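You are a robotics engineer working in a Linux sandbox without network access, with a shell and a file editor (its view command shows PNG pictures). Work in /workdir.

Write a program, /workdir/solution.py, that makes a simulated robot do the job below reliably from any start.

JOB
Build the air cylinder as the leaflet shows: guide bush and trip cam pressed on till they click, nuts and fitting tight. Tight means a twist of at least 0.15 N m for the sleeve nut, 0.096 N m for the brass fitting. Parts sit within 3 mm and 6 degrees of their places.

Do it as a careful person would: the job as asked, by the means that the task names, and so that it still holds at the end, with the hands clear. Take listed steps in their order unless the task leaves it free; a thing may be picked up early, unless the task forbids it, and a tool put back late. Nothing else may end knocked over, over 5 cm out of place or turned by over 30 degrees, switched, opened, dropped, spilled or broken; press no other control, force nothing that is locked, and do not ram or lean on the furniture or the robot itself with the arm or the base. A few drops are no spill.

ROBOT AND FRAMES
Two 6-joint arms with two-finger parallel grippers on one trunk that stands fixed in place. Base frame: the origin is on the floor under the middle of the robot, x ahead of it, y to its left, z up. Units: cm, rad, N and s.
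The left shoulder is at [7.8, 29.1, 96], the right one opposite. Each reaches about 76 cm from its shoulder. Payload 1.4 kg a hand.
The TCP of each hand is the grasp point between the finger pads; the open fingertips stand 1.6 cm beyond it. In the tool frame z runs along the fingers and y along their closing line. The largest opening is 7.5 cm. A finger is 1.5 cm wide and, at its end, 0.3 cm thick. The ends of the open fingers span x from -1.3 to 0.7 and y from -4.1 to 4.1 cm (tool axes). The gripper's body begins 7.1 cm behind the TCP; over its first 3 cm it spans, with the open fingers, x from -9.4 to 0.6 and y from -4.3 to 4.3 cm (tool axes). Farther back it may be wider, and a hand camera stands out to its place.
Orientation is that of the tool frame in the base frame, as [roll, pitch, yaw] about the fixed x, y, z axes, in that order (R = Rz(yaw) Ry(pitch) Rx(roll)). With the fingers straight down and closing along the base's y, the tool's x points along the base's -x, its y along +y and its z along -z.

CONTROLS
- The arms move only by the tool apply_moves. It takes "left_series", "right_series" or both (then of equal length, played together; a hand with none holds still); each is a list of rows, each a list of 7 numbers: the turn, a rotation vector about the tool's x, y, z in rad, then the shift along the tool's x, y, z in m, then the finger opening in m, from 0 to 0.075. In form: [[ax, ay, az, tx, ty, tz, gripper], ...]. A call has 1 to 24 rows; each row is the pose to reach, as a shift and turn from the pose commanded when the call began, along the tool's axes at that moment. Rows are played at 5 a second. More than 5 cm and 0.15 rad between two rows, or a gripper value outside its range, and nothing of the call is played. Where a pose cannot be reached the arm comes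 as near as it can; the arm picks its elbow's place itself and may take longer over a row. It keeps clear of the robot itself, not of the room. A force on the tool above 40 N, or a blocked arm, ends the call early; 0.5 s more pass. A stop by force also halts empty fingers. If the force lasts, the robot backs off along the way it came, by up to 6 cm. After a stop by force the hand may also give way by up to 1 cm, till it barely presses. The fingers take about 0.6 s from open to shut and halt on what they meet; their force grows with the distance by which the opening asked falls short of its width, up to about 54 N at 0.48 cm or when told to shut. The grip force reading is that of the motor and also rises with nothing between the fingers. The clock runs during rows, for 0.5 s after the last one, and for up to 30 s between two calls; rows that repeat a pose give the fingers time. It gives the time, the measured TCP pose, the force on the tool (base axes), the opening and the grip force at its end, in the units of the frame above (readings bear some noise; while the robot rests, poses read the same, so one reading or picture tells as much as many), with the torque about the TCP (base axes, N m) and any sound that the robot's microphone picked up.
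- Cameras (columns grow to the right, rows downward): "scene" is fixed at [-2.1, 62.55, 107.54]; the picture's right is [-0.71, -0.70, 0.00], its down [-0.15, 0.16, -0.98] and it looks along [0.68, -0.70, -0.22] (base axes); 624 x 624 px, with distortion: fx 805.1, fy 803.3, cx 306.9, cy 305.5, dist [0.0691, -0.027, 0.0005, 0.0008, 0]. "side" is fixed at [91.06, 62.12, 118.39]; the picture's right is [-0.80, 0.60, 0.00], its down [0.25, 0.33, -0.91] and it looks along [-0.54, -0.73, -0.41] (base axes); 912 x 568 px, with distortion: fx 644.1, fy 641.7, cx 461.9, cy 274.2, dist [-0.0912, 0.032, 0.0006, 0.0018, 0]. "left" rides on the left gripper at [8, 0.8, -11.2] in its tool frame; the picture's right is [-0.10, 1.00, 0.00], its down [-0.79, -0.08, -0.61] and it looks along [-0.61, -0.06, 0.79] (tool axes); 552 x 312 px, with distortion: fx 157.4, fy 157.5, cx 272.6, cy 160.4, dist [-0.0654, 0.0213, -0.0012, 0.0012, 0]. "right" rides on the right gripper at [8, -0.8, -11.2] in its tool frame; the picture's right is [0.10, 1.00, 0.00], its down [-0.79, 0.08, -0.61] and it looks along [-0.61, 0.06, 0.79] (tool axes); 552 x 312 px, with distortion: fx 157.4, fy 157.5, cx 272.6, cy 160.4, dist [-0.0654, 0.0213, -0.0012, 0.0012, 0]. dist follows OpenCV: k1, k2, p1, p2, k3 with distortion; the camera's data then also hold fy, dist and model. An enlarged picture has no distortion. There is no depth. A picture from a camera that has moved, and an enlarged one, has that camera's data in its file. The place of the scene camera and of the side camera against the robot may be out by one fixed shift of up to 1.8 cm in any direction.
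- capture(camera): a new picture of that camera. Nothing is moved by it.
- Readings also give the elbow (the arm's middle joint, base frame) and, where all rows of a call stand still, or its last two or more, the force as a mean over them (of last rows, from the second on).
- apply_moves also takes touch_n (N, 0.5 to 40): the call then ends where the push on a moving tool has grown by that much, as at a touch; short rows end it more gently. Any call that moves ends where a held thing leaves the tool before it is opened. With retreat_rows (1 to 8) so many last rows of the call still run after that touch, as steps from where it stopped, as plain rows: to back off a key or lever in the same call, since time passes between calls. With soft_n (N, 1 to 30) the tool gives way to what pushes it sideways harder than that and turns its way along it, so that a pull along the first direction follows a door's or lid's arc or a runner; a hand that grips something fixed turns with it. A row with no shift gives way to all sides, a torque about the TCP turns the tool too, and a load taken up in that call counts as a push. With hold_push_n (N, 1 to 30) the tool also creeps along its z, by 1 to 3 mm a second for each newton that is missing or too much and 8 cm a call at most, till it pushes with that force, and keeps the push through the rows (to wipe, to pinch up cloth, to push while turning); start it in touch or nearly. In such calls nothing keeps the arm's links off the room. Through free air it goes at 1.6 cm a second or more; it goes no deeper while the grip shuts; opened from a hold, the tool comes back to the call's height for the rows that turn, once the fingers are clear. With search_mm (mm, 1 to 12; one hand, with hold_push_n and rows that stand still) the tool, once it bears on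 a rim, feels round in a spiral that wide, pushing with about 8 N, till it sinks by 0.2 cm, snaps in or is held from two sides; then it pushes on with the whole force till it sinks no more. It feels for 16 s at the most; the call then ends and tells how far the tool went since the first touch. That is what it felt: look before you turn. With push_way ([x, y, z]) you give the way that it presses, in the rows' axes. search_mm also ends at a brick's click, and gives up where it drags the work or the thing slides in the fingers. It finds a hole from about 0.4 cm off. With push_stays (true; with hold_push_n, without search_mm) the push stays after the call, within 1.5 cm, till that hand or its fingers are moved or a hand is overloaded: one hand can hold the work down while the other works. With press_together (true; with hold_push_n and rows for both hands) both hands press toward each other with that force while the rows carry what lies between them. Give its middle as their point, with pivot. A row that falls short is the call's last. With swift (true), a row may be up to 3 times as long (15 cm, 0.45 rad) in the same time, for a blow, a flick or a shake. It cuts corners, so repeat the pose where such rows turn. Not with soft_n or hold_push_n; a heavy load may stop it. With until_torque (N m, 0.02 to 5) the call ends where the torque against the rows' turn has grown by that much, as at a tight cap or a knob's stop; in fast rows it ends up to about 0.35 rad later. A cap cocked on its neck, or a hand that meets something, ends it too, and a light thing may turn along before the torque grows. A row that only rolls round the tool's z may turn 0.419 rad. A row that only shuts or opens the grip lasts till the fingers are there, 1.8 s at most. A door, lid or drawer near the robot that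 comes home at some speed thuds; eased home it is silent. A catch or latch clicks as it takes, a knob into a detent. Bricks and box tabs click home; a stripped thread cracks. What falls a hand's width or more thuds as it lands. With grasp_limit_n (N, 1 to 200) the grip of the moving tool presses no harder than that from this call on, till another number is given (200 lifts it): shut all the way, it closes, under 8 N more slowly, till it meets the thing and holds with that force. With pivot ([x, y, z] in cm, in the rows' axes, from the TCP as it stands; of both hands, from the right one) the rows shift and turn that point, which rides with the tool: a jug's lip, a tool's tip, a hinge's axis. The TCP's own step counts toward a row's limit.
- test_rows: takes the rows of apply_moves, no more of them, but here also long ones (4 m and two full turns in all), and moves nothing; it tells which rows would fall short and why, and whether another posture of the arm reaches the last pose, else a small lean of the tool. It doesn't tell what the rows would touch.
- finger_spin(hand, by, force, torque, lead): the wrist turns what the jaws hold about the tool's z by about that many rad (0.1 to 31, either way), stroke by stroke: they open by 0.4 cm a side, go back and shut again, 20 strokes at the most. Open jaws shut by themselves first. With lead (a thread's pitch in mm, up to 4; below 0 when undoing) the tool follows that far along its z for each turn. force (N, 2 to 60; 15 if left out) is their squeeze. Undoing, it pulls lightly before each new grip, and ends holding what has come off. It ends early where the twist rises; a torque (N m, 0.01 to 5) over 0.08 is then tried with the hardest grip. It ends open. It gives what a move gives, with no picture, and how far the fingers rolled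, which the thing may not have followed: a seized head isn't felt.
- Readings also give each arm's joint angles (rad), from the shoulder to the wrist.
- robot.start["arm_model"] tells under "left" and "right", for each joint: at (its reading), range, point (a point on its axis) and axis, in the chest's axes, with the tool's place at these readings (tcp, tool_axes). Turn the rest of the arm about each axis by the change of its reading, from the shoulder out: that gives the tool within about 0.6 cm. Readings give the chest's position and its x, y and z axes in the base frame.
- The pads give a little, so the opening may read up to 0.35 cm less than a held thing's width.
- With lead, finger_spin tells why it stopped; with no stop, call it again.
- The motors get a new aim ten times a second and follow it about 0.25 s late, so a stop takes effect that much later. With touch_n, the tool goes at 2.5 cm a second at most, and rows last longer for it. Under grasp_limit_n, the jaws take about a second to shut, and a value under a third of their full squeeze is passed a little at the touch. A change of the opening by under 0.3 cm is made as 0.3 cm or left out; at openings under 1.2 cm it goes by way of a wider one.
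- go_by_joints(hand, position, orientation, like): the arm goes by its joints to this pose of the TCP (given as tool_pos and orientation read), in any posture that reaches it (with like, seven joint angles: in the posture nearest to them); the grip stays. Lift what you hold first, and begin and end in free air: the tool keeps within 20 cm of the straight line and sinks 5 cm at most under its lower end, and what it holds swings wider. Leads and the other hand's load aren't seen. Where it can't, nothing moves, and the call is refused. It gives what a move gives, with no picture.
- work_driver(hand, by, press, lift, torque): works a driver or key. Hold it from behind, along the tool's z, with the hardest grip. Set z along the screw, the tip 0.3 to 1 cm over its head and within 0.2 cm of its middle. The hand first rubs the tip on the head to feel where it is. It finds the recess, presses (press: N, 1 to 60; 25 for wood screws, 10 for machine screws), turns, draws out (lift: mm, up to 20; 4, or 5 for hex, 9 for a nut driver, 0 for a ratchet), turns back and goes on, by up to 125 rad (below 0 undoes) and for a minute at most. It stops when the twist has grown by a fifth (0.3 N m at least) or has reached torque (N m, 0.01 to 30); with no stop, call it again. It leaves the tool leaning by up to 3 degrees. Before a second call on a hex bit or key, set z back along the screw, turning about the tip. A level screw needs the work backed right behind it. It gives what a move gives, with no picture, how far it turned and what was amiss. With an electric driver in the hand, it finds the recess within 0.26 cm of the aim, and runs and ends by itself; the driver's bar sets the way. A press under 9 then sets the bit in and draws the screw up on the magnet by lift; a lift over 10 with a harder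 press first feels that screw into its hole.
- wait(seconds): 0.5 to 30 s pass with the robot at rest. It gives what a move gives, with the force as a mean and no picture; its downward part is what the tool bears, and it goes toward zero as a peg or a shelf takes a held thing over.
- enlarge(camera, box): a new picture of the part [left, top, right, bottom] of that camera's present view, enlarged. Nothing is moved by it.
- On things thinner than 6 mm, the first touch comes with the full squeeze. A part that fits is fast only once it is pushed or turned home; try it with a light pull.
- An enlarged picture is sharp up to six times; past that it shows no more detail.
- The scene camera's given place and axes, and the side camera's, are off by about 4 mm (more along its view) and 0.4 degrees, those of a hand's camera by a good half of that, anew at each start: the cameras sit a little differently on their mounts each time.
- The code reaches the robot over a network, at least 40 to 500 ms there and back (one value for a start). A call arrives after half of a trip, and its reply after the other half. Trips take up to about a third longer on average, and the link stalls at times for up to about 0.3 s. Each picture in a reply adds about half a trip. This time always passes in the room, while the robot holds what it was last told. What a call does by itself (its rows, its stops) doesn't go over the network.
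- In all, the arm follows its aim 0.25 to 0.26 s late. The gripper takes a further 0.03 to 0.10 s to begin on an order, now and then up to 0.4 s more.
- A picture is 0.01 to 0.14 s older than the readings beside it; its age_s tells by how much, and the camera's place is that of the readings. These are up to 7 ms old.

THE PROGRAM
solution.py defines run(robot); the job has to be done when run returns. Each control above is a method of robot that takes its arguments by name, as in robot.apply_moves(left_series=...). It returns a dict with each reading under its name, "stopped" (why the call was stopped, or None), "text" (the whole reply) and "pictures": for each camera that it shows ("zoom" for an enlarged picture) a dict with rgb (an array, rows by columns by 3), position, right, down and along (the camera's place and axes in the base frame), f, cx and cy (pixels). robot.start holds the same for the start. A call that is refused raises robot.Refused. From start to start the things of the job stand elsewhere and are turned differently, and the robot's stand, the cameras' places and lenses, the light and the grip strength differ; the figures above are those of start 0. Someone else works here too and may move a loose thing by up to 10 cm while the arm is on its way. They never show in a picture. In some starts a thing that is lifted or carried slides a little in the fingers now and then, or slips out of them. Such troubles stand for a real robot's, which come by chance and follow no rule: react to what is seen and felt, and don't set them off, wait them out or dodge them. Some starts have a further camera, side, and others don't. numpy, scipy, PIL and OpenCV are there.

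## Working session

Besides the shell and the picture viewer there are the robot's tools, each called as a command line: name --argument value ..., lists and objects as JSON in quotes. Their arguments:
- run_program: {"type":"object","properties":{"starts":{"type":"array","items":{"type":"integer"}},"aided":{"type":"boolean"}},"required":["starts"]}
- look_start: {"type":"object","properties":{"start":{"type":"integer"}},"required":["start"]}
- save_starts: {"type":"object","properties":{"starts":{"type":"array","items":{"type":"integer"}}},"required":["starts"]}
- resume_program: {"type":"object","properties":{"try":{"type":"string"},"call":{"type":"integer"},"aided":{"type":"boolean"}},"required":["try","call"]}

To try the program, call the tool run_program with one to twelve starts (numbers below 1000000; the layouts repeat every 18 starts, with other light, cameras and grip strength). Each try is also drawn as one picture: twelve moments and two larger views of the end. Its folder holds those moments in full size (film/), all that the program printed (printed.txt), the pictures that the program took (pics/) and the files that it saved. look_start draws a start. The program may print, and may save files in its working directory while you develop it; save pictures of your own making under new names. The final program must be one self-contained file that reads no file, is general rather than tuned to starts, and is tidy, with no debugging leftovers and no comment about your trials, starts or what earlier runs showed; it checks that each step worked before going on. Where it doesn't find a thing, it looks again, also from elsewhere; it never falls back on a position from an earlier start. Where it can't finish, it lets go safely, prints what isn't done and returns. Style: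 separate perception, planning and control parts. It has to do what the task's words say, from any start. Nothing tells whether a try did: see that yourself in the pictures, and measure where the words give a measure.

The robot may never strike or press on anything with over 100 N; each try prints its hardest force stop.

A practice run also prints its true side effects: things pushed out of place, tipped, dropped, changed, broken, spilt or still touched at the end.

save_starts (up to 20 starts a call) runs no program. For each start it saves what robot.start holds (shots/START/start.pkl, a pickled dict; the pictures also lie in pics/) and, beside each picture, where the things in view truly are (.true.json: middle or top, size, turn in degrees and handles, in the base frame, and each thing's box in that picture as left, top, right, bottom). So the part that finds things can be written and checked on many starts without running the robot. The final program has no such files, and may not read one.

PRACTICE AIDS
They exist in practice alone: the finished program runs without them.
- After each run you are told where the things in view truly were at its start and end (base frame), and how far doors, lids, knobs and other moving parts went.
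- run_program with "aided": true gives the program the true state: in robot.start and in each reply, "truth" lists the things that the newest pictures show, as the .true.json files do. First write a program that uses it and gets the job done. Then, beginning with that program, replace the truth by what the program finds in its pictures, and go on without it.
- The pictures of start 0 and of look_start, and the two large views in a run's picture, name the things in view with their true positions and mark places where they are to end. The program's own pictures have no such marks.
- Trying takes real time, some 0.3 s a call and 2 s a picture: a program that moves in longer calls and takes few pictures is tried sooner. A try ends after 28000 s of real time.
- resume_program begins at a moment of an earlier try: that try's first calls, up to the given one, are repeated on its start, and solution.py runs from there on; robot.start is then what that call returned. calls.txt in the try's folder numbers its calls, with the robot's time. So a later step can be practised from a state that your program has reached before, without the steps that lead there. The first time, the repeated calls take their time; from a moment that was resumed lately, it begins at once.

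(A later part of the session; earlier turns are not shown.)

```bash
cd /workdir && cat src/30_vision.py src/35_fitting.py
```

```text
# =============================================================================================
# Perception: cameras, and the fit of a model's edges to pictures
# =============================================================================================

def camera_pose(picture):
    """The pose in the base frame that the robot gives for a picture's camera."""
    u, _, vt = np.linalg.svd(np.array([picture["right"], picture["down"], picture["along"]], float).T)
    return frame(picture["position"], u @ vt)


class View:
    """A picture, the pose of its camera, and the robot's bodies that may stand in its way."""

    def __init__(self, camera, picture, pose, blockers=()):
        self.camera, self.pose, self.blockers = camera, pose, list(blockers)
        self.rgb = np.ascontiguousarray(picture["rgb"][..., :3])
        self.focal = np.array([picture["f"], picture.get("fy", picture["f"])], float)
        self.centre = np.array([picture["cx"], picture["cy"]], float) - 0.5
        self.distortion = np.array(picture.get("dist", np.zeros(5)), float)
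        self.size = np.array(self.rgb.shape[1::-1])
        self.tone = 16 * np.sqrt(self.rgb.astype(np.float32) + 4)

    @property
    def eye(self):
        return self.pose[:3, 3]

    def project(self, points):
        """Pixels of points; what is behind the camera or far to its side lands outside the picture."""
        local = (np.asarray(points, float) - self.eye) @ self.pose[:3, :3]
        depth = np.maximum(local[..., 2], 1e-3)
        x, y = local[..., 0] / depth, local[..., 1] / depth
        if self.distortion.any():
            k1, k2, p1, p2, k3 = self.distortion
            r2 = np.minimum(x * x + y * y, 1.6 * np.sum((self.size / 2 / self.focal) ** 2))
            radial = 1 + r2 * (k1 + r2 * (k2 + r2 * k3))
            x, y = np.clip(x, -9, 9), np.clip(y, -9, 9)
            x, y = (x * radial + 2 * p1 * x * y + p2 * (r2 + 2 * x * x),
                    y * radial + 2 * p2 * x * y + p1 * (r2 + 2 * y * y))
        pixels = np.stack([x, y], -1) * self.focal + self.centre
        return np.where(local[..., 2:] > 0.5, np.clip(pixels, -9e3, 9e3), -9e3)

    def rays(self, pixels):
        """Directions in which pixels look."""
        flat = (np.asarray(pixels, float).reshape(-1, 1, 2) - self.centre) / self.focal
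        if self.distortion.any():
            flat = cv2.undistortPoints(flat, np.eye(3), self.distortion)
        return unit(np.c_[flat[:, 0], np.ones(len(flat))] @ self.pose[:3, :3].T)

    def shows(self, pixels, border=0):
        return ((pixels >= border) & (pixels <= self.size - 1 - border)).all(-1)

    def scale_at(self, point):
        """Pixels per cm at a point."""
        return self.focal[0] / max(3.0, (point - self.eye) @ self.pose[:3, 2])


def sample(image, pixels):
    """Bilinear samples of an image at a 2-D array of pixels."""
    pixels = np.asarray(pixels, np.float32)
    return cv2.remap(image, pixels[..., 0], pixels[..., 1], cv2.INTER_LINEAR, borderMode=cv2.BORDER_REPLICATE)


def visible_edges(view, shape, pose, occluders, spacing):
    """Points and tangents of those edges of a body that the view shows."""
    eye = transform(inverse(pose), view.eye)
    local, tangents = shape.edge_points(eye, spacing)
    points = transform(pose, local)
    keep = np.flatnonzero(view.shows(view.project(points), 3))
    keep = keep[~hidden_by([(shape, pose), *occluders], points[keep], view.eye)]
    keep = keep[~hidden_by(view.blockers, points[keep], view.eye, -0.06)]
    return points[keep], tangents[keep] @ pose[:3, :3].T


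class Marks:
    """What a picture shows across the expected edges of a model.

    For each model point: the offsets (pixels along the edge's normal) and strengths of the
    clearest steps or white lines near it, and how its own offset changes as the point moves.
    """

    CANDIDATES, STEP = 4, 0.5

    def __init__(self, view, points, tangents, reach, line_width=None, weight=1.0):
        pixels = view.project(points)
        along = unit(view.project(points + 0.01 * tangents) - pixels)
        across = along[:, ::-1] * [-1, 1]
        slopes = [((view.project(points + 0.01 * axis) - pixels) * across).sum(1) / 0.01 for axis in np.eye(3)]
        self.points, self.slopes, self.reach, self.weight = points, np.stack(slopes, 1), reach, weight
        blur = 0.8 if line_width is None else float(np.clip(0.35 * line_width, 0.8, 3.0))
        offsets = np.arange(-reach - 3 * blur, reach + 3 * blur + 0.01, self.STEP)
        grid = pixels[:, None] + across[:, None] * offsets[None, :, None]
        profiles = sum(sample(view.tone, grid + slide * along[:, None]) for slide in (-1.3, 0, 1.3)) / 3
        if line_width is None:
            slope = gaussian_filter1d(profiles, blur / self.STEP, axis=1, order=1) / self.STEP
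            response = np.sqrt((slope ** 2).mean(2))
        else:
            bend = gaussian_filter1d(profiles[..., 0], blur / self.STEP, axis=1, order=2)
            response = -bend * (blur / self.STEP) ** 2
        left, middle, right = response[:, :-2], response[:, 1:-1], response[:, 2:]
        peaks = np.where((middle > left) & (middle >= right) & (np.abs(offsets[1:-1]) <= reach)
                         & view.shows(grid[:, 1:-1], 2), np.maximum(middle, 0), 0)
        places = offsets[1:-1] + self.STEP * 0.5 * (left - right) / np.minimum(left - 2 * middle + right, -1e-6)
        best = np.argsort(-peaks, axis=1)[:, :self.CANDIDATES]
        heights = np.take_along_axis(peaks, best, 1)
        self.offsets = np.clip(np.take_along_axis(places, best, 1), -2 * reach, 2 * reach)
        self.strengths = heights ** 2 / (heights ** 2 + 3.0 ** 2 + (0.3 * heights[:, :1]) ** 2)

    def jacobian(self, about):
        """Change of the offsets as the points shift and turn about a place."""
        return np.c_[self.slopes, np.cross(self.points - about, self.slopes)]


class Fit:
    """A fitted pose, its covariance, and how many of the expected edge points were found."""

    def __init__(self, pose, covariance, expected, found):
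        self.pose, self.covariance, self.expected, self.found = pose, covariance, expected, found
        self.share = found / max(expected, 1)

    def spread_at(self, point):
        """Standard deviation of a point that rides with the pose, in its worst direction."""
        lever = np.c_[np.eye(3), -cross_matrix(point - self.pose[:3, 3])]
        return float(np.sqrt(np.linalg.eigvalsh(lever @ self.covariance @ lever.T)[-1]))


def stiffness(shift, turn, axes=None):
    """Information matrix of a pose known to within these spreads along and about the given axes."""
    axes = np.kron(np.eye(2), np.eye(3) if axes is None else axes)
    return axes @ np.diag(1 / np.r_[np.ones(3) * shift, np.ones(3) * turn] ** 2) @ axes.T


def narrowing(first, last):
    """Tolerances that close in from first to last."""
    count = max(2, int(np.log(max(first, last) / last) / np.log(1.7)) + 2)
    return tuple(np.geomspace(max(first, last), last, count))


def align(pose, find_marks, tolerances, prior_information, prior=None, sign=1):
    """Moves a pose until the model's edges lie on those of the pictures.

    find_marks(pose, tolerance) gives the Marks for a pose. With sign -1 the pose is that of the
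    camera and the model stands still.
    """
    prior = pose if prior is None else prior
    information, expected, found = prior_information, 0, 0.0
    for tolerance in tolerances:
        marks = find_marks(pose, tolerance)
        if not marks:
            break
        jacobian = sign * np.vstack([m.jacobian(pose[:3, 3]) for m in marks])
        offsets, strengths = np.vstack([m.offsets for m in marks]), np.vstack([m.strengths for m in marks])
        reach = np.concatenate([np.full(len(m.points), m.reach) for m in marks])
        trust = np.concatenate([np.full(len(m.points), m.weight) for m in marks])
        pull = prior_information @ difference(prior, pose)
        motion = np.zeros(6)
        for share in (0.6, 0.6, 0.45, 0.45, 0.33, 0.33, 0.25, 0.25):
            width = np.maximum(share * reach, 0.7)
            match = strengths * np.exp(-0.5 * ((offsets - (jacobian @ motion)[:, None]) / width[:, None]) ** 2)
            total = match.sum(1)
            target = (match * offsets).sum(1) / (total + 1e-9)
            weight = trust * total / (total + 0.25) / (1.0 + width ** 2)
            information = prior_information + jacobian.T @ (jacobian * weight[:, None])
            motion = np.linalg.solve(information, pull + jacobian.T @ (weight * target))
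        pose = moved(pose, motion)
        expected, found = float(trust.sum()), float(trust @ match.max(1))
    return Fit(pose, np.linalg.inv(information), expected, found)


def body_marks(view, shape, pose, occluders, tolerance, weight=1.0, line_width=None, pixel_spacing=4):
    """Marks of one body in one view, as a list; tolerance is how far off it may be, in cm."""
    scale = view.scale_at(pose[:3, 3])
    points, tangents = visible_edges(view, shape, pose, occluders, np.clip(pixel_spacing / scale, 0.06, 0.6))
    if len(points) < 4:
        return []
    scale = view.scale_at(np.median(points, 0))
    return [Marks(view, points, tangents, float(np.clip(tolerance * scale, 1.6, 24)),
                  line_width and line_width * scale, weight)]


def fit_camera(views, pose, prior_information, tolerances, landmarks=(), carried=(), occluders=()):
    """Finds the pose of the camera that took the views.

    landmarks are further bodies of known pose, occluders only hide things, and carried bodies
    (posed in the camera's frame) ride with the camera.
    """
    standing = list(views[0].blockers)

    def set_pose(candidate):
        for view in views:
            view.pose, view.blockers = candidate, standing + [(shape, candidate @ place) for shape, place in carried]

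    def find_marks(candidate, tolerance):
        set_pose(candidate)
        fixed, marks = [(FIXTURE, np.eye(4)), *landmarks], []
        for view in views:
            marks += body_marks(view, PATTERN, np.eye(4), [*fixed, *occluders], tolerance, 1.0, PRINT_WIDTH)
            if tolerance > 0.25:
                marks += body_marks(view, MAT, np.eye(4), [*fixed, *occluders], tolerance, 0.5)
            for body in fixed:
                marks += body_marks(view, *body, [b for b in [*fixed, *occluders] if b is not body], tolerance, 0.5)
        return marks

    fit = align(pose, find_marks, tolerances, prior_information, sign=-1)
    for view in views:
        view.blockers = standing
    return fit


def fit_mount(pictures, openings, mount):
    """Finds the pose of a hand's camera in the tool frame from its pictures of the fingers."""
    def find_marks(candidate, tolerance):
        return [marks for picture, opening in zip(pictures, openings) for finger in finger_bodies(np.eye(4), opening)
                for marks in body_marks(View("hand", picture, candidate), *finger, [], tolerance)]

    fits = [align(moved(mount, np.r_[mount[:3, :3] @ shift, 0, 0, 0]), find_marks, (0.5, 0.35, 0.2, 0.1, 0.05, 0.05),
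                  stiffness((0.2, 0.2, 0.35), 0.004, mount[:3, :3]), mount, -1)
            for shift in ((0, 0, 0), (0.3, 0, 0), (-0.3, 0, 0), (0, 0.3, 0), (0, -0.3, 0))]
    return max(fits, key=lambda fit: fit.share)


def mat_likeness(view):
    """A blurred picture of how green each pixel is, from 0 to 1."""
    red, green, blue = np.log(cv2.GaussianBlur(view.rgb.astype(np.float32), (0, 0), 1.0) + 8).transpose(2, 0, 1)
    greenness = np.minimum((green - red) / 0.25, (green - blue) / 0.06)
    return cv2.GaussianBlur(np.clip(greenness - 0.3, 0, 1).astype(np.float32), (0, 0), 1.5)


def find_kit(views):
    """Roughly where the kit frame's origin is, from views posed in the base frame."""
    xs, ys = np.meshgrid(np.arange(0.0, 100), np.arange(-60.0, 60), indexing="ij")
    around_x, around_y = np.meshgrid(np.arange(-25, 26), np.arange(-33, 34), indexing="ij")
    on_mat = (around_x >= MAT_X[0]) & (around_x <= MAT_X[1]) & (around_y >= MAT_Y[0]) & (around_y <= MAT_Y[1])
    votes = np.where(on_mat, 1, -1.5).astype(np.float32)
    likenesses, best = [mat_likeness(view) for view in views], (-np.inf, None)
    for z in np.arange(62.0, 88):
        pixels = [view.project(np.stack([xs, ys, np.full(xs.shape, z)], -1)) for view in views]
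        seen = np.array([sample(likeness, at) * view.shows(at) for view, likeness, at in zip(views, likenesses, pixels)])
        scores = cv2.filter2D(seen.sum(0) ** 1.5, -1, votes, borderType=cv2.BORDER_CONSTANT)
        at = np.unravel_index(scores.argmax(), scores.shape)
        if scores[at] > best[0]:
            best = scores[at], np.array([xs[at], ys[at], z])
    return best[1]


def aim_at_mat(view, span):
    """Turns the view's camera by up to span about each axis so that the mat's outline is matched."""
    xs, ys = np.meshgrid(np.arange(MAT_X[0] - 3.2, MAT_X[1] + 4, 1.6), np.arange(MAT_Y[0] - 3.2, MAT_Y[1] + 4, 1.6))
    points = np.c_[xs.ravel(), ys.ravel(), np.zeros(xs.size)] + [0.5, 0.5, 0]
    on_mat = MAT.hulls[0].distance(points - [0, 0, 0.4]) < 0
    on_plate = (np.abs(points[:, 0]) < 4.7) & (np.abs(points[:, 1]) < 9.1)
    votes = np.where(on_mat & ~on_plate, 1.0, -1.5)
    points[on_plate, 2] = 1.4
    likeness, best = mat_likeness(view), view.pose
    for step, count in ((span / 5, 5), (span / 15, 2)):
        steps = np.arange(-count, count + 1) * step
        poses, scores = [best @ frame(axes=rotation(turn)) for turn in itertools.product(steps, repeat=3)], []
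        for view.pose in poses:
            pixels = view.project(points)
            scores.append((sample(likeness, pixels[None])[0] * view.shows(pixels)) @ votes)
        best = poses[int(np.argmax(scores))]
    return best


# =============================================================================================
# Perception: the parts
# =============================================================================================

def views_of(views, point, radius, occluders):
    """Of each group of views from one place the one that shows a ball best, the sharpest first.

    Their blockers are all the bodies that may hide some of the ball.
    """
    best = {}
    for view in views:
        scale, pixel = view.scale_at(point), view.project(point)
        margin = min(pixel.min(), (view.size - 1 - pixel).min()) / scale
        merit = scale * np.clip(0.5 + 0.5 * margin / radius, 0, 1) ** 2
        if margin > -0.3 * radius and merit > best.get(tuple(view.eye), (0, None))[0]:
            best[tuple(view.eye)] = merit, copy.copy(view)
    for _, view in best.values():
        view.blockers = [(shape, pose) for shape, pose in [*view.blockers, *occluders]
                         if shape.hulls_between(*transform(inverse(pose), [view.eye, point]), radius + 1)]
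    return [view for _, view in sorted(best.values(), key=lambda entry: -entry[0])]


def fill_coils(view, point, radius):
    """Makes a view show the red coils within a ball as one solid, since only that has a steady outline."""
    red, green, blue = np.log(cv2.GaussianBlur(view.rgb.astype(np.float32), (0, 0), 0.7) + 6).transpose(2, 0, 1)
    coils = cv2.morphologyEx(np.uint8((red - green > 0.42) & (blue - green > -0.3) & (red > 3.6)), cv2.MORPH_OPEN,
                             np.ones((2, 2), np.uint8) if view.scale_at(point) > 25 else np.ones((1, 1), np.uint8))
    pixels = np.argwhere(coils)[:, ::-1]
    pixels = pixels[np.linalg.norm(pixels - view.project(point), axis=1) < 1.15 * radius * view.scale_at(point)]
    solid = np.zeros_like(view.rgb)
    if len(pixels) > 5:
        cv2.fillConvexPoly(solid, cv2.convexHull(pixels.astype(np.int32)), (100, 100, 100), cv2.LINE_AA)
    view.tone = solid.astype(np.float32)


def views_for(kind, views, centre, occluders):
    """The views to fit a part of a kind to, when it is about at a place."""
    views = views_of(views, centre, kind.radius, occluders)
    for view in views if kind is SPRING else ():
        fill_coils(view, centre, kind.radius + 0.8)
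    return views


def fit_part(shape, pose, views, tolerances, information, prior=None, pixel_spacing=4):
    """Fits a part's edges to the views. information is that of the prior pose, or else of pose."""
    def find_marks(candidate, tolerance):
        return [marks for view in views
                for marks in body_marks(view, shape, candidate, [], tolerance, pixel_spacing=pixel_spacing)]

    return align(pose, find_marks, tolerances, information, prior)


def refit(kind, pose, views, occluders, shift, turn, axes=None):
    """Finds a part that should be at a pose, to within these spreads along and about the given axes.

    Gives the Fit and its merit, which is about 1 where the edges are as clear as usual.
    """
    def merit(fit):
        return fit.share / kind.clarity * min(1, fit.expected / 60)

    views, information = views_for(kind, views, pose[:3, 3], occluders), stiffness(shift, turn, axes)
    tolerances = narrowing(min(0.6, 1.5 * np.max(shift) + 0.5 * np.max(turn) * kind.radius), 0.05)
    best = fit_part(kind.shape, pose, views, tolerances, information)
    scatter, random = np.linalg.cholesky(np.linalg.inv(information)), np.random.default_rng(0)
    for _ in range(10):
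        if merit(best) > 0.95:
            break
        start = moved(pose, 1.5 * scatter @ random.normal(size=6))
        best = max(best, fit_part(kind.shape, start, views, tolerances, information, pose), key=merit)
    trace_fit(kind, best, views)
    return best, merit(best)
```

```bash
cd /workdir && cat src/37_finding.py src/38_room.py src/58_viewpoints.py src/80_survey.py
```

```text
def mat_colour(views):
    """The logarithm of the mat's colour in views of one camera, or None where they show little of it."""
    xs, ys = np.meshgrid(np.arange(*MAT_X) + 0.5, np.arange(*MAT_Y) + 0.5)
    points, colours = np.c_[xs.ravel(), ys.ravel(), np.zeros(xs.size)], []
    for view in views:
        pixels = view.project(points)
        colours.append(sample(view.rgb, pixels[None])[0][view.shows(pixels)].astype(float))
    colours = np.log(np.vstack(colours) + 6)
    colours = colours[(colours[:, 1] - colours[:, 0] > 0.15) & (colours[:, 1] - colours[:, 2] > -0.02)]
    return np.median(colours, 0) if len(colours) > 20 else None


def tint_of(colours, reference):
    """Redness, blueness and brightness of colours against a reference."""
    red, green, blue = np.moveaxis(np.log(colours.astype(np.float32) + 6) - reference.astype(np.float32), -1, 0)
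    return np.stack([red - green, blue - green, green], -1)


class ColourVolume:
    """For a grid of places over the table: how well the views agree that they have a part's colour."""

    STEP = 0.45

    def __init__(self, views, low, high, solids):
        self.low, self.shape = np.array(low, float), np.ceil(np.subtract(high, low) / self.STEP).astype(int)
        points = self.low + np.indices(self.shape).reshape(3, -1).T * self.STEP
        self.open = points[:, 2] > floor_under(points) + 0.1
        self.points, self.groups = points, []
        self.fill(solids)
        references = {camera: mat_colour([view for view in views if view.camera == camera])
                      for camera in {view.camera for view in views}}
        for eye in {tuple(view.eye) for view in views if references[view.camera] is not None}:
            group = sorted((view for view in views if tuple(view.eye) == eye), key=lambda view: view.focal[0])
            colours, seen = np.zeros((len(points), 3), np.uint8), np.zeros(len(points), bool)
            for view in group:
                pixels = view.project(points)
                shown = np.flatnonzero(view.shows(pixels))
                column, row = (pixels[shown] + 0.5).astype(int).T
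                colours[shown], seen[shown] = cv2.blur(view.rgb, (3, 3))[row, column] if view.focal[0] > 300 else view.rgb[row, column], True
            self.groups.append((group[0], tint_of(colours, references[group[0].camera]), seen))

    def fill(self, bodies, margin=0.15):
        """Rules out the places within bodies."""
        for shape, pose in bodies:
            for hull in shape.hulls:
                corners = transform(pose, hull.corners)
                first = np.clip((corners.min(0) - margin - self.low) // self.STEP, 0, self.shape).astype(int)
                last = np.clip((corners.max(0) + margin - self.low) // self.STEP + 1, 0, self.shape).astype(int)
                near = np.arange(len(self.open)).reshape(self.shape)[tuple(map(slice, first, last))].ravel()
                self.open[near[hull.distance(transform(inverse(pose), self.points[near])) < margin]] = False

    def agreement(self, kind, bodies):
        """For each place the share of the views that see a part's colour there, squared; and as much
        for those places alone whose colour the bodies behind them cannot account for."""
        matches = np.array([seen & ((tints >= kind.tint[:, 0]) & (tints <= kind.tint[:, 1])).all(1)
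                            for _, tints, seen in self.groups])
        likely = np.flatnonzero(self.open & (matches.sum(0) >= max(2, len(matches) // 3)))
        agreement, witnesses = np.zeros((2, len(self.points)), np.float32)
        clear = np.array([seen[likely] for _, _, seen in self.groups])
        for shown, (view, _, _) in zip(clear, self.groups):
            shown[shown] = ~hidden_by([*view.blockers, *bodies], self.points[likely[shown]], view.eye)
        agreement[likely] = ((matches[:, likely] & clear).sum(0) / (clear.sum(0) + 0.6)) ** 2
        for match, (view, _, _) in zip(matches, self.groups):
            which = np.flatnonzero(match & (agreement > 0.25))
            behind = view.eye + (self.points[which] - view.eye) * view.eye[2] / (view.eye[2] - self.points[which, 2:])
            witnesses[which] += not kind.grey or (
                ~hidden_by([*view.blockers, *bodies], behind, view.eye, -0.3) & (TABLE.distance(behind - Z_AXIS) < 0))
        return agreement.reshape(self.shape), agreement * (witnesses >= 2)

    def look_up(self, values, points):
        cells = ((points - self.low) / self.STEP + 0.5).astype(np.int32)
        inside = ((cells >= 0) & (cells < self.shape)).all(-1)
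        return np.where(inside, values.take(cells @ np.array(values.strides, np.int32) // values.itemsize, mode="clip"), 0)


def floor_under(points):
    """Height of the table, the mat or the base plate under points."""
    x, y = points[..., 0], points[..., 1]
    on_mat = (x > MAT_X[0]) & (x < MAT_X[1]) & (np.abs(y) < MAT_Y[1])
    return np.where((np.abs(x) < PLATE[0]) & (np.abs(y) < PLATE[1]), PLATE[2], np.where(on_mat, 0, TABLE_Z))


def height_over_floor(kind, pose):
    points = placed(pose, kind.clouds)[0][0][:3].T
    return float((points[:, 2] - floor_under(points)).min())


class PartFinder:
    """Finds loose parts: by their colour where they may be, and by their edges how they lie."""

    LEAST_MERIT, SURE_MERIT = 0.6, 0.85

    def __init__(self, views, low, high, bodies):
        self.views, self.bodies, self.random = views, list(bodies), np.random.default_rng(0)
        self.volume = ColourVolume(views, low, high, bodies)

    def take(self, kind, pose):
        """Sets a part down as known."""
        self.bodies.append((kind.shape, pose))
        self.volume.fill(self.bodies[-1:], 0.35)

    def find(self, kind, count=1):
        """The poses of up to so many parts of a kind."""
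        (agreement, seeds), found, poses = self.volume.agreement(kind, self.bodies), [], []
        proposals = self.propose(kind, agreement, seeds) if seeds.any() else []
        proposals = [pose for pose, score in proposals if score > 0.4 * proposals[0][1]]
        while proposals and len(found) < count + 6 and sum(merit > self.SURE_MERIT for _, merit in found) < count:
            near = [norm(transform(pose, kind.heart) - transform(proposals[0], kind.heart)) < 2.0 for pose in proposals]
            found.append(self.confirm(kind, agreement, list(itertools.compress(proposals, near))))
            proposals = [pose for pose, done in zip(proposals, near) if not done]
        self.log = [(round(float(m), 2), p[:3, 3].round(1).tolist(), p[:3, 2].round(1).tolist()) for p, m in found]
        for pose, merit in sorted(found, key=lambda entry: -entry[1]):
            if merit > self.LEAST_MERIT and len(poses) < count and all(norm(pose[:3, 3] - p[:3, 3]) > 1.5 for p in poses):
                poses.append(pose)
                self.take(kind, pose)
        return poses

    def filling(self, kind, agreement, places, axes):
        """How much more of its colour there is within a part than round it, for many poses."""
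        inner, outer = (self.volume.look_up(agreement, places[:, None] + probes @ axes.transpose(0, 2, 1)).mean(1)
                        for probes in (kind.core, kind.shell))
        return inner - outer

    def propose(self, kind, agreement, seeds):
        """Poses on the table in which a part would fill a patch of its colour, with their scores."""
        random, feet = self.random, kind.corners[::1 + len(kind.corners) // 40]

        def rate(places, axes):
            lowest = places[:, None] + feet @ axes.transpose(0, 2, 1)
            places = places + Z_AXIS * (floor_under(lowest) - lowest[..., 2]).max(1)[:, None]
            return places, self.filling(kind, agreement, places, axes)

        weights, count, tries = seeds.astype(float) ** 2, int(4000 * kind.radius), 12
        tilts = np.where(random.random(count) < 0.6, random.choice(kind.rests, count), np.arccos(random.uniform(-1, 1, count)))
        axes = Rotation.from_euler("ZYZ", np.c_[random.uniform(0, 7, count), tilts, random.uniform(0, 7, count)]).as_matrix()
        places, scores = rate(self.volume.points[random.choice(len(weights), count, p=weights / weights.sum())]
                              - np.einsum("nij,nj->ni", axes, random.choice(kind.core, count)), axes)
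        best = distinct(kind, places, axes, scores, 150)
        places, axes, scores = places[best], axes[best], scores[best]
        for spread in (0.5, 0.5, 0.35, 0.25, 0.15) if best else ():
            turns = random.normal(size=(len(places) * tries, 3)) * spread * (0.6 / kind.radius if kind.radius > 3 else 0)
            new_axes = Rotation.from_rotvec(turns).as_matrix() @ axes.repeat(tries, 0)
            new_places, new_scores = rate(places.repeat(tries, 0) + random.normal(size=turns.shape) * spread, new_axes)
            pick = new_scores.reshape(-1, tries).argmax(1) + np.arange(len(places)) * tries
            better = new_scores[pick] > scores
            for old, new in ((places, new_places), (axes, new_axes), (scores, new_scores)):
                old[better] = new[pick][better]
        return [(frame(places[i], axes[i]), scores[i]) for i in distinct(kind, places, axes, scores, 120)]

    def confirm(self, kind, agreement, poses):
        """The best pose that a fit from about these poses leads to, and its merit."""
        def merit(fit):
            filling = self.filling(kind, agreement, fit.pose[None, :3, 3], fit.pose[None, :3, :3])[0]
            return (fit.share / kind.clarity * min(1, fit.expected / 60) * np.clip(filling / 0.3, 0, 1) ** 0.5
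                    * (1 - 0.4 * np.clip((abs(height_over_floor(kind, fit.pose)) - 0.1) / 0.5, 0, 1)))

        def rough(start):
            heart = frame(kind.heart)
            start = fit_part(kind.bulk, start @ heart, views[:5], (0.7, 0.45, 0.25), loose, pixel_spacing=6)
            if kind.heart.any():
                return fit_part(kind.shape, start.pose @ inverse(heart), views[:5], (1.0, 0.5, 0.25), loose, pixel_spacing=8)
            return start

        def polish(starts):
            return max((fit_part(kind.shape, fit.pose, views, (0.3, 0.2, 0.12, 0.07), loose)
                        for fit in sorted(map(rough, starts), key=merit)[-2:]), key=merit)

        centre, loose = transform(poses[0], kind.heart), stiffness(0.6, 0.35)
        views = views_for(kind, self.views, centre, self.bodies)
        resting = [rotation(Z_AXIS * azimuth) @ rotation(Y_AXIS * rest) for rest in kind.rests
                   for azimuth in (kind.SPINS[::3] if 0 < rest < np.pi else [0] if kind.round else kind.SPINS[:6])]
        best = polish(poses[:5] + [frame(centre - axes @ kind.heart, axes) for axes in resting])
        for attempt in range(4):
            if merit(best) < 0.35 or (attempt > 0 and merit(best) > self.SURE_MERIT):
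                break
            flips = [best.pose @ frame(2 * kind.heart + Z_AXIS * shift, rotation(X_AXIS * np.pi))
                     for shift in (-1, -0.5, 0, 0.5, 1)]
            nudges = [moved(best.pose, self.random.normal(size=6) * np.repeat([0.4, 0.7 / kind.radius], 3)) for _ in range(6)]
            nudges.append(shifted(best.pose, -Z_AXIS * height_over_floor(kind, best.pose)))
            best = max(best, polish(nudges if attempt else flips), key=merit)
        return best.pose, merit(best)


def distinct(kind, places, axes, scores, most):
    """Indices of the best poses, leaving out those much like a better one."""
    chosen, scores, hearts = [], scores.copy(), places + axes @ kind.heart
    while len(chosen) < most and scores.max(initial=0) > 0:
        best = int(np.argmax(scores))
        chosen.append(best)
        near = np.linalg.norm(hearts - hearts[best], axis=1) < 1.5
        likeness = axes[:, :, 2] @ axes[best, :, 2]
        scores[near] *= 0.93
        scores[near & ((np.abs(likeness) if kind.reversible else likeness) > 0.87)] = 0
    return chosen


def fit_furniture(shape, guesses, views, occluders, information):
    """The pose of a large body, fitted to whole pictures from several first guesses."""
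    def find_marks(pose, tolerance):
        return [marks for view in views for marks in body_marks(view, shape, pose, occluders, tolerance, pixel_spacing=12)]

    fits = sorted((align(guess, find_marks, (2.5, 1.5, 0.7), information) for guess in guesses), key=lambda fit: -fit.share)
    return max((align(fit.pose, find_marks, (1.5, 1.0, 0.6, 0.35, 0.2), information) for fit in fits[:4]),
               key=lambda fit: fit.share)


def find_room(views, kit_origin):
    """The tray, the leaflet and the robot's trunk as bodies."""
    views = [view for view in views if view.distortion.any()]
    on_table, fixture = stiffness((3, 3, 0.05), (0.002, 0.002, 0.1)), [(FIXTURE, np.eye(4))]
    trunk = fit_furniture(TRUNK, [frame((x, 0, z) - kit_origin) for x in (-2, 0, 2) for z in (-1.5, 1.5)], views, [],
                          stiffness(2, 0.001))
    tray = fit_furniture(TRAY, [frame((3, MAT_Y[1] + gap, 0)) for gap in (2.5, 4.5, 6.5)], views, [], on_table)
    leaflet = fit_furniture(LEAFLET, [frame((MAT_X[1] + gap, y, 0), rotation(Z_AXIS * turn)) for gap in (3.5, 6, 8.5)
                                      for y in (-6, -3, 0, 3, 6) for turn in (-0.12, 0, 0.12)], views, fixture, on_table)
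    note("room", *[(f.pose[:3, 3], round(f.share, 2), int(f.expected)) for f in (trunk, tray, leaflet)])
    return [(TRUNK, trunk.pose), (TRAY, tray.pose), (LEAFLET, leaflet.pose)]


def leeway_cost(leeway):
    """Grows as a posture nears the joints' limits, and is endless at them."""
    return np.where(leeway > 0.05, 4 * np.maximum(0.25 - leeway, 0), np.inf)


def viewpoint(body, mount, target, distance, direction_cost, obstacles, occluders):
    """A free posture from which a hand's camera sees the target past its fingers, or None.

    direction_cost rates the directions from the camera to the target.
    """
    axes = np.array([tool_axes(azimuth, tilt) for azimuth in np.radians(np.arange(0, 360, 15))
                     for tilt in (-0.3, 0, 0.2, 0.4, 0.6, 0.9)])
    rays = unit([(x, y, 1) for x, y in ((0, -0.25), (0, -0.6), (-0.7, -0.6), (0.7, -0.6), (-0.7, -0.2), (0.7, -0.2))])
    stretches = np.array([0.85, 1.0, 1.2, 1.5])
    which, ray, stretch = np.indices((len(axes), len(rays), len(stretches))).reshape(3, -1)
    directions = np.einsum("nij,nj->ni", axes[which], rays[ray] @ mount[:3, :3].T)
    eyes = target - directions * distance * stretches[stretch, None]
    poses = np.tile(np.eye(4), (len(which), 1, 1))
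    poses[:, :3, :3], poses[:, :3, 3] = axes[which], eyes - axes[which] @ mount[:3, 3]
    angles = body.kinematics.rough_angles(poses)
    costs = (direction_cost(directions) + np.abs(np.log(stretches[stretch])) + 0.15 * np.abs(rays[ray, 0])
             + leeway_cost(body.kinematics.leeway(angles) - 0.03))
    for index in np.argsort(costs)[:np.isfinite(costs).sum()][:400]:
        if (obstacles.clearance(body.clouds(angles[index], FULL_OPENING), 3.1, 3.0) > 3.0
                and not hidden_by(occluders, target[None], eyes[index], -0.3)[0]):
            return angles[index]
    return None


def parking_angles(body, eyes, area):
    """A posture away from the work that hides little of the area from these places."""
    outward = np.sign(body.kinematics.chain.base[1])

    def cost(angles):
        bodies = body.hand_bodies(body.kinematics.pose(angles), FULL_OPENING) + body.limb_bodies(angles)
        return sum(hidden_by(bodies, area, eye).mean() for eye in eyes) + 0.05 * (abs(angles[0]) - angles[1])

    return min((np.array([outward * azimuth, shoulder, elbow, 1.2, 0, 0]) for azimuth in (0.2, 0.7, 1.3)
                for shoulder, elbow in ((-0.5, 1.9), (-0.8, 1.7), (-0.4, 1.1))), key=cost)


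# =============================================================================================
# Control: looking over the table
# =============================================================================================

def grid(xs, ys, z=0.0):
    return np.array([(x, y, z) for x in xs for y in ys], float)


class Surveyor:
    """Moves the hands' cameras over the table and keeps the scene up to date."""

    AREA = grid(np.arange(-24, 22, 2), np.arange(-34, 35, 2))
    LOW, HIGH = (-25.5, -33, -0.55), (32, 38, 13)
    OUTLOOKS = [((-12, 16, 0), (0.35, -0.1, -1)), ((0, 16, 0), (0.1, -0.6, -1)), ((6, 14, 0), (0.7, 0.1, -1))]
    SEARCH_ORDER = (RING, SPRING, CAP, CAM, FITTING, BUSH, NUT, BARREL, PISTON, WASHER)

    def __init__(self, rig, eyes, scene, kit_origin):
        self.rig, self.eyes, self.scene, self.kit_origin = rig, eyes, scene, kit_origin
        pictures = rig.robot.start["pictures"]
        self.cameras = [camera for camera in pictures if camera not in ("left", "right")]
        places = [np.array(pictures[camera]["position"]) - kit_origin for camera in self.cameras]
        watched = np.vstack([self.AREA[::3], grid(range(-6, 7, 2), range(-6, 7, 2), 15)])
        self.parking = {arm: parking_angles(arm.body, places, watched) for arm in rig.arms}
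        self.unknown = [(Shape().add_box((-25, 30), (-50, 60), (-1, 15)).add_box((18, 40), (-25, 25), (-1, 28)), np.eye(4)),
                        (Shape().add_box((-8, 17.5), (-45, 45), (78, 88)).add_box((-5, 5), (-5, 5), (80, 160)),
                         frame(-kit_origin))]

    def obstacles(self, arm):
        return Obstacles([*self.unknown, (MAT, np.eye(4)), (TABLE, np.eye(4)), *self.scene.bodies(),
                          *self.rig.other(arm).bodies()])

    def go(self, arm, angles):
        """Takes an arm to a posture, with the other one parked."""
        self.park(self.rig.other(arm))
        arm.travel(angles, self.obstacles(arm))

    def park(self, arm):
        if np.abs(arm.angles - self.parking[arm]).max() > 0.15:
            arm.travel(self.parking[arm], self.obstacles(arm))

    def look_from(self, arm, target, distance, direction):
        """Takes a hand's camera to where it sees a point along about a direction. Tells whether it could."""
        self.park(self.rig.other(arm))
        angles = viewpoint(arm.body, arm.mount, np.array(target, float), distance,
                           lambda ways: 1.5 * np.linalg.norm(ways - unit(direction), axis=1), self.obstacles(arm), [])
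        if angles is not None:
            self.go(arm, angles)
        return angles is not None

    def first_survey(self):
        views = []
        for arm in self.rig.arms:
            mirror = np.array([1, np.sign(arm.chain.base[1]), 1])
            for index, (target, direction) in enumerate(self.OUTLOOKS):
                if self.look_from(arm, target * mirror, 38, direction * mirror):
                    if index == 0:
                        self.eyes.calibrate_mount(arm)
                        arm.set_opening(FULL_OPENING)
                    views += self.eyes.from_hand(arm, lambda wide: tiles(wide, self.AREA, 3, 4))
            self.park(arm)
        for camera in self.cameras:
            views += self.eyes.calibrate_fixed(camera, self.kit_origin, self.AREA)
        self.scene.room += find_room(views, self.kit_origin)
        self.unknown = []
        finder = PartFinder(views, self.LOW, self.HIGH, self.scene.room)
        for part in self.scene.loose(WASHER):
            finder.take(WASHER, part.pose)
        for kind in self.SEARCH_ORDER[:-1]:
            parts = self.scene.loose(kind)
            for part, pose in zip(parts, finder.find(kind, len(parts))):
                part.pose = pose
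            note("find", kind.name, finder.log)
```

```bash
cd /workdir && cat src/50_kinematics.py src/55_paths.py
```

```text
# =============================================================================================
# Planning: the arms' kinematics
# =============================================================================================

class Chain:
    """Nominal kinematics of one arm in the base frame.

    Its six angles are azimuth, shoulder, elbow, wrist pitch, wrist yaw and roll; the last two are
    zero when the tool lies in the arm's plane with its x toward the robot.
    """

    def __init__(self, model, chest):
        foot, shoulder, _, elbow, wrist, on_yaw, on_roll = np.array(model["point"], float)
        at, axes = np.array(model["at"], float), np.array(model["axis"], float)
        radial = unit((shoulder - foot) * [1, 1, 0])
        self.base = chest + [foot[0], foot[1], shoulder[2]]
        self.offset = (shoulder - foot) @ radial
        self.upper, self.fore = norm(elbow - shoulder), norm(wrist - elbow)
        self.crank = at[1] + at[3] - np.arctan2((wrist - elbow) @ radial, (wrist - elbow)[2])
        hub = on_roll + axes[6] * ((on_yaw - on_roll) @ axes[6])
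        self.neck = norm(hub - wrist)
        self.tcp = np.array(model["tool_axes"], float) @ (np.array(model["tcp"], float) - hub)
        limits = np.array(model["range"], float)[[0, 1, 3, 4, 5, 6]]
        limits[0] = sorted(limits[0] * np.sign(axes[0][2]))
        limits[4] -= limits[4].mean()
        limits[2, 0] = self.crank + 0.3
        self.low, self.high = limits.T

    def links(self, angles):
        """A point on each joint's axis, these axes, and the tool's pose."""
        radial, lateral = heading(angles[0]), heading(angles[0] + np.pi / 2)
        leans = np.cumsum(angles[1:4]) - [0, self.crank, 0]
        ways = np.outer(np.sin(leans), radial) + np.outer(np.cos(leans), Z_AXIS)
        shoulder = self.base + self.offset * radial
        elbow, wrist, hub = shoulder + np.cumsum(ways * [[self.upper], [self.fore], [self.neck]], 0)
        inward = cross(lateral, ways[2])
        axes = np.array([inward, lateral, ways[2]]).T @ rotation(X_AXIS * angles[4]) @ rotation(Z_AXIS * angles[5])
        return (np.array([self.base, shoulder, elbow, wrist, hub, hub]),
                np.array([Z_AXIS, lateral, lateral, lateral, inward, axes[:, 2]]), frame(hub + axes @ self.tcp, axes))

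    def pose(self, angles):
        return self.links(angles)[2]

    def angles(self, poses):
        """The angles for one or many tool poses, whatever the limits; beyond reach the elbow's is negative."""
        x, y, z = poses[..., :3, 0], poses[..., :3, 1], poses[..., :3, 2]
        hub = poses[..., :3, 3] - poses[..., :3, :3] @ self.tcp - self.base
        azimuth = np.arctan2(hub[..., 1], hub[..., 0])
        cos, sin = np.cos(azimuth), np.sin(azimuth)
        pitch = np.arctan2(z[..., 0] * cos + z[..., 1] * sin, z[..., 2]) % (2 * np.pi)
        yaw = np.arcsin(np.clip(z[..., 0] * sin - z[..., 1] * cos, -1, 1))
        inward = np.stack([np.cos(pitch) * cos, np.cos(pitch) * sin, -np.sin(pitch)], -1)
        roll = np.arctan2(-(y * inward).sum(-1), (x * inward).sum(-1))
        out = np.hypot(hub[..., 0], hub[..., 1]) - self.offset - self.neck * np.sin(pitch)
        up = hub[..., 2] - self.neck * np.cos(pitch)
        cosine = (out * out + up * up - self.upper ** 2 - self.fore ** 2) / (2 * self.upper * self.fore)
        bend = np.arccos(np.clip(cosine, -1, 1))
        shoulder = np.arctan2(out, up) - np.arctan2(self.fore * np.sin(bend), self.upper + self.fore * np.cos(bend))
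        elbow = bend + self.crank
        return np.stack([azimuth, shoulder, np.where(cosine < 1, elbow, -cosine), pitch - shoulder - elbow, yaw, roll], -1)

    def leeway(self, angles):
        """How far the angles are from their limits."""
        return np.minimum(angles - self.low, self.high - angles).min(-1)


class Kinematics:
    """Where an arm's tool truly is in the kit frame, learnt from what the hand's camera sees.

    The errors are: an offset and a sag under the hand's weight for each joint, a shift and turn of
    the arm's base, and a shift and turn of the tool. What the last sighting leaves unexplained is
    kept as a local correction that fades with the distance from that posture.
    """

    SPREADS = np.r_[0.02, 0.02, 0.02, 0.07, 0.05, 0.04, 0, 2e-4, 2e-4, 1e-3, 1e-3, 1e-3,
                    2.5, 2.5, 1.5, 0.006, 0.012, 0.012, 0.1, 0.1, 0.1, 0.003, 0.003, 0.003]
    SLACK = np.diag(np.r_[[0.05] * 3, [0.002] * 3] ** 2)
    HAND_CENTRE, FADE = (-3.5, 0, -12), 0.6

    def __init__(self, chain, kit_origin):
        self.chain, self.kit_origin = chain, kit_origin
        self.errors, self.covariance = np.zeros(24), np.diag(self.SPREADS ** 2)
        self.sightings = []
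        self.local_angles, self.local_error = np.zeros(6), np.zeros(6)
        self._apply_errors()

    def _apply_errors(self):
        base = self.chain.base
        self.base = moved(frame(base - self.kit_origin), self.errors[12:18]) @ frame(-base)
        self.tool = moved(np.eye(4), self.errors[18:])

    def _levers(self, angles):
        points, axes, pose = self.chain.links(angles)
        arms = transform(pose, self.HAND_CENTRE) - points
        return axes[:, 1] * arms[:, 0] - axes[:, 0] * arms[:, 1]

    def _bias(self, angles):
        return self.errors[:6] + self.errors[6:12] * self._levers(angles)

    def _local(self, angles):
        return self.local_error * np.exp(-np.sum((angles - self.local_angles) ** 2) / self.FADE ** 2)

    def links(self, angles):
        """As Chain.links, for read angles, in the kit frame."""
        points, axes, pose = self.chain.links(angles + self._bias(angles))
        return transform(self.base, points), axes @ self.base[:3, :3].T, self.base @ pose @ self.tool

    def pose(self, angles):
        return moved(self.links(angles)[2], self._local(angles))

    def rough_angles(self, poses):
        return self.chain.angles(inverse(self.base) @ poses @ inverse(self.tool)) - self.errors[:6]

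    def angles(self, pose):
        """The angles to be read when the tool is truly at a pose."""
        angles = self.rough_angles(pose)
        for _ in range(2):
            angles = self.rough_angles(moved(pose, -self._local(angles))) + self.errors[:6] - self._bias(angles)
        return angles

    def leeway(self, angles):
        return np.minimum(self.chain.leeway(angles), self.chain.leeway(angles + self.errors[:6]) + 0.02)

    def _jacobian(self, angles):
        points, axes, pose = self.links(angles)
        joints = np.c_[np.cross(axes, pose[:3, 3] - points), axes].T
        base = np.eye(6)
        base[:3, 3:] = -cross_matrix(pose[:3, 3] - points[0])
        return pose, np.c_[joints, joints * self._levers(angles), base, np.kron(np.eye(2), pose[:3, :3])]

    def uncertainty(self, angles):
        jacobian = self._jacobian(angles)[1]
        return jacobian @ self.covariance @ jacobian.T + self.SLACK

    def learn(self, angles, pose, covariance):
        """Takes in that the tool was seen at a pose while the joints read these angles."""
        others = [seen for seen in self.sightings if np.abs(seen[0] - angles).max() > 0.08]
        self.sightings = others[-50:] + [(angles, pose, np.linalg.inv(covariance + self.SLACK))]
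        for _ in range(3 if len(self.sightings) < 4 else 1):
            information, pull = np.eye(24), -self.errors / np.maximum(self.SPREADS, 1e-9)
            for seen_angles, seen_pose, weight in self.sightings:
                expected, jacobian = self._jacobian(seen_angles)
                jacobian, miss = jacobian * self.SPREADS, difference(seen_pose, expected)
                weight = weight / max(1.0, np.sqrt(miss @ weight @ miss / 50)) if len(self.sightings) > 5 else weight
                information += jacobian.T @ weight @ jacobian
                pull += jacobian.T @ weight @ miss
            self.errors = self.errors + self.SPREADS * np.linalg.solve(information, pull)
            self.covariance = np.linalg.inv(information) * np.outer(self.SPREADS, self.SPREADS)
            self._apply_errors()
        self.local_angles, self.local_error = angles, difference(pose, self.links(angles)[2])


def tool_axes(azimuth, tilt):
    """Tool orientation with a level closing line, whose fingers lean by tilt from straight down toward azimuth."""
    return rotation(Z_AXIS * azimuth) @ rotation(Y_AXIS * (np.pi - tilt))


# =============================================================================================
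# Planning: clearance and paths
# =============================================================================================

class Obstacles:
    """Bodies, given as (shape, pose), that a moving arm has to keep clear of."""

    def __init__(self, bodies):
        self.planes, boxes = [], []
        for shape, pose in bodies:
            for hull in shape.hulls:
                normals, corners = hull.normals @ pose[:3, :3].T, transform(pose, hull.corners)
                self.planes.append(np.c_[normals, hull.offsets - normals @ pose[:3, 3]].astype(np.float32))
                boxes.append((corners.min(0), corners.max(0)))
        self.low, self.high = np.array(boxes).transpose(1, 0, 2)

    def clearance(self, clouds, enough=2.0, hopeless=0.0):
        """The least gap to clouds of balls, each given as (4 x n centres, radius), up to enough."""
        for centres, radius in clouds:
            gaps = np.maximum(self.low - centres[:3].max(1), centres[:3].min(1) - self.high).max(1) - radius
            for index in np.argsort(gaps):
                if gaps[index] >= enough or enough < hopeless:
                    break
                enough = min(enough, float((self.planes[index] @ centres).max(0).min()) - radius)
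        return enough


class ArmBody:
    """The room that one arm takes up."""

    FINGER_CLOUDS = {side: [(cloud([p for p in finger.skin(0.3) if p[2] > -2.4]), 0.0),
                            (cloud([p for p in finger.skin(0.75) if p[2] < -2.2]), 0.2)]
                     for side, finger in FINGERS.items()}
    PALM_CLOUD = (cloud([p for p in PALM.skin(0.75) if p[2] > -10.9]), 0.2)
    MOTOR_CLOUD = (cloud([(-4.4, 0, z) for z in (-11, -13, -15, -17)]), 3.1)

    def __init__(self, kinematics, camera_offset):
        self.kinematics, self.camera_arm = kinematics, camera_arm_shape(camera_offset)
        self.palm_clouds = [self.PALM_CLOUD, (cloud(self.camera_arm.skin(0.75)), 0.35), self.MOTOR_CLOUD]

    def hand_clouds(self, pose, opening):
        fingers = [placed(pose @ frame((0, side * opening / 2, 0)), clouds) for side, clouds in self.FINGER_CLOUDS.items()]
        return [*itertools.chain(*zip(*fingers)), *placed(pose, self.palm_clouds)]

    @staticmethod
    def limbs(points, axes):
        """Start, end and radius of the upper arm, the forearm, the neck and the wrist's motor."""
        return [(points[1], points[2], 4.2), (points[2], points[3], 3.6), (points[3], points[4] - 4 * axes[4], 3.6),
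                (points[4] - 3 * axes[4], points[4] - 6.2 * axes[4], 3.6)]

    def clouds(self, angles, opening, load=(), pose=None):
        """The moving part of the arm; load holds clouds in the tool frame."""
        points, axes, rough_pose = self.kinematics.links(angles)
        pose = rough_pose if pose is None else pose
        limbs = np.vstack([np.linspace(start, end, int(norm(end - start) / 3) + 2)
                           for start, end, _ in self.limbs(points, axes)[1:]])
        return [*self.hand_clouds(pose, opening), *placed(pose, load), (cloud(limbs), 3.8)]

    def hand_bodies(self, pose, opening):
        return [*finger_bodies(pose, opening), (PALM, pose), (self.camera_arm, pose)]

    def limb_bodies(self, angles):
        shape = Shape()
        for limb in self.limbs(*self.kinematics.links(angles)[:2]):
            shape.add_limb(*limb)
        return [(shape, np.eye(4))]


class PathFinder:
    """Finds a way through joint space that keeps well clear, but for where it starts and ends."""

    LEVERS, MARGIN = np.array([55, 55, 45, 26, 19, 14]), 2.5

    def __init__(self, clearance, low, high, start, goal):
        self.clearance, self.low, self.high, self.ends = clearance, low, high, np.array([start, goal])
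        self.end_gaps = np.array([clearance(start), clearance(goal)])
        self.random, self.caution = np.random.default_rng(0), 1.0

    def length(self, a, b):
        return np.linalg.norm((b - a) * self.LEVERS, axis=-1)

    def margin(self, angles):
        least = np.minimum(self.end_gaps - 0.05, 0.8 * self.caution * self.end_gaps)
        return min(self.caution * self.MARGIN, *(least + 0.08 * self.caution * self.length(self.ends, angles)))

    def reach(self, a, b):
        """The share of the straight way from a to b that is free."""
        length, done, share = self.length(a, b) + 1e-6, 0.0, 0.0
        while True:
            angles = a + (b - a) * share
            gap, margin = self.clearance(angles), self.margin(angles)
            if gap < margin:
                return done
            if share == 1:
                return 1.0
            done, share = share, min(1.0, share + max(0.6, gap - 0.6 * margin) / length)

    def path(self):
        """Corners of the way, or None."""
        for self.caution in (1.0, 0.6, 0.35):
            corners = self._explore(*self.ends)
            if corners is not None:
                return self._shorten(corners)
        return None

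    def _explore(self, start, goal):
        if self.reach(start, goal) == 1:
            return [start, goal]
        trees = [[[start]], [[goal]]]
        for attempt in range(200):
            spread = min(0.25 + 0.01 * attempt, 1.0)
            aim = start + (goal - start) * self.random.uniform() + self.random.normal(size=6) * spread
            aim, ends = np.clip(aim - [0, 0.25, 0, 0, 0, 0], self.low, self.high), [None, None]
            for index in (attempt % 2, 1 - attempt % 2):
                branch = trees[index][int(np.argmin(self.length(np.array([b[-1] for b in trees[index]]), aim)))]
                share = self.reach(branch[-1], aim)
                aim = branch[-1] + (aim - branch[-1]) * share
                ends[index] = branch + [aim]
                if share > 0:
                    trees[index].append(ends[index])
            if share == 1:
                return ends[0] + ends[1][-2::-1]
        return None

    def _shorten(self, corners):
        for _ in range(3):
            points = [corners[0]] + [p for a, b in zip(corners, corners[1:]) for p in ((a + b) / 2, b)]
            corners, index = [points[-1]], len(points) - 1
            while index > 0:
                index = next(i for i in range(index) if i == index - 1 or self.reach(points[i], points[index]) == 1)
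                corners.append(points[index])
        return corners[::-1]
```

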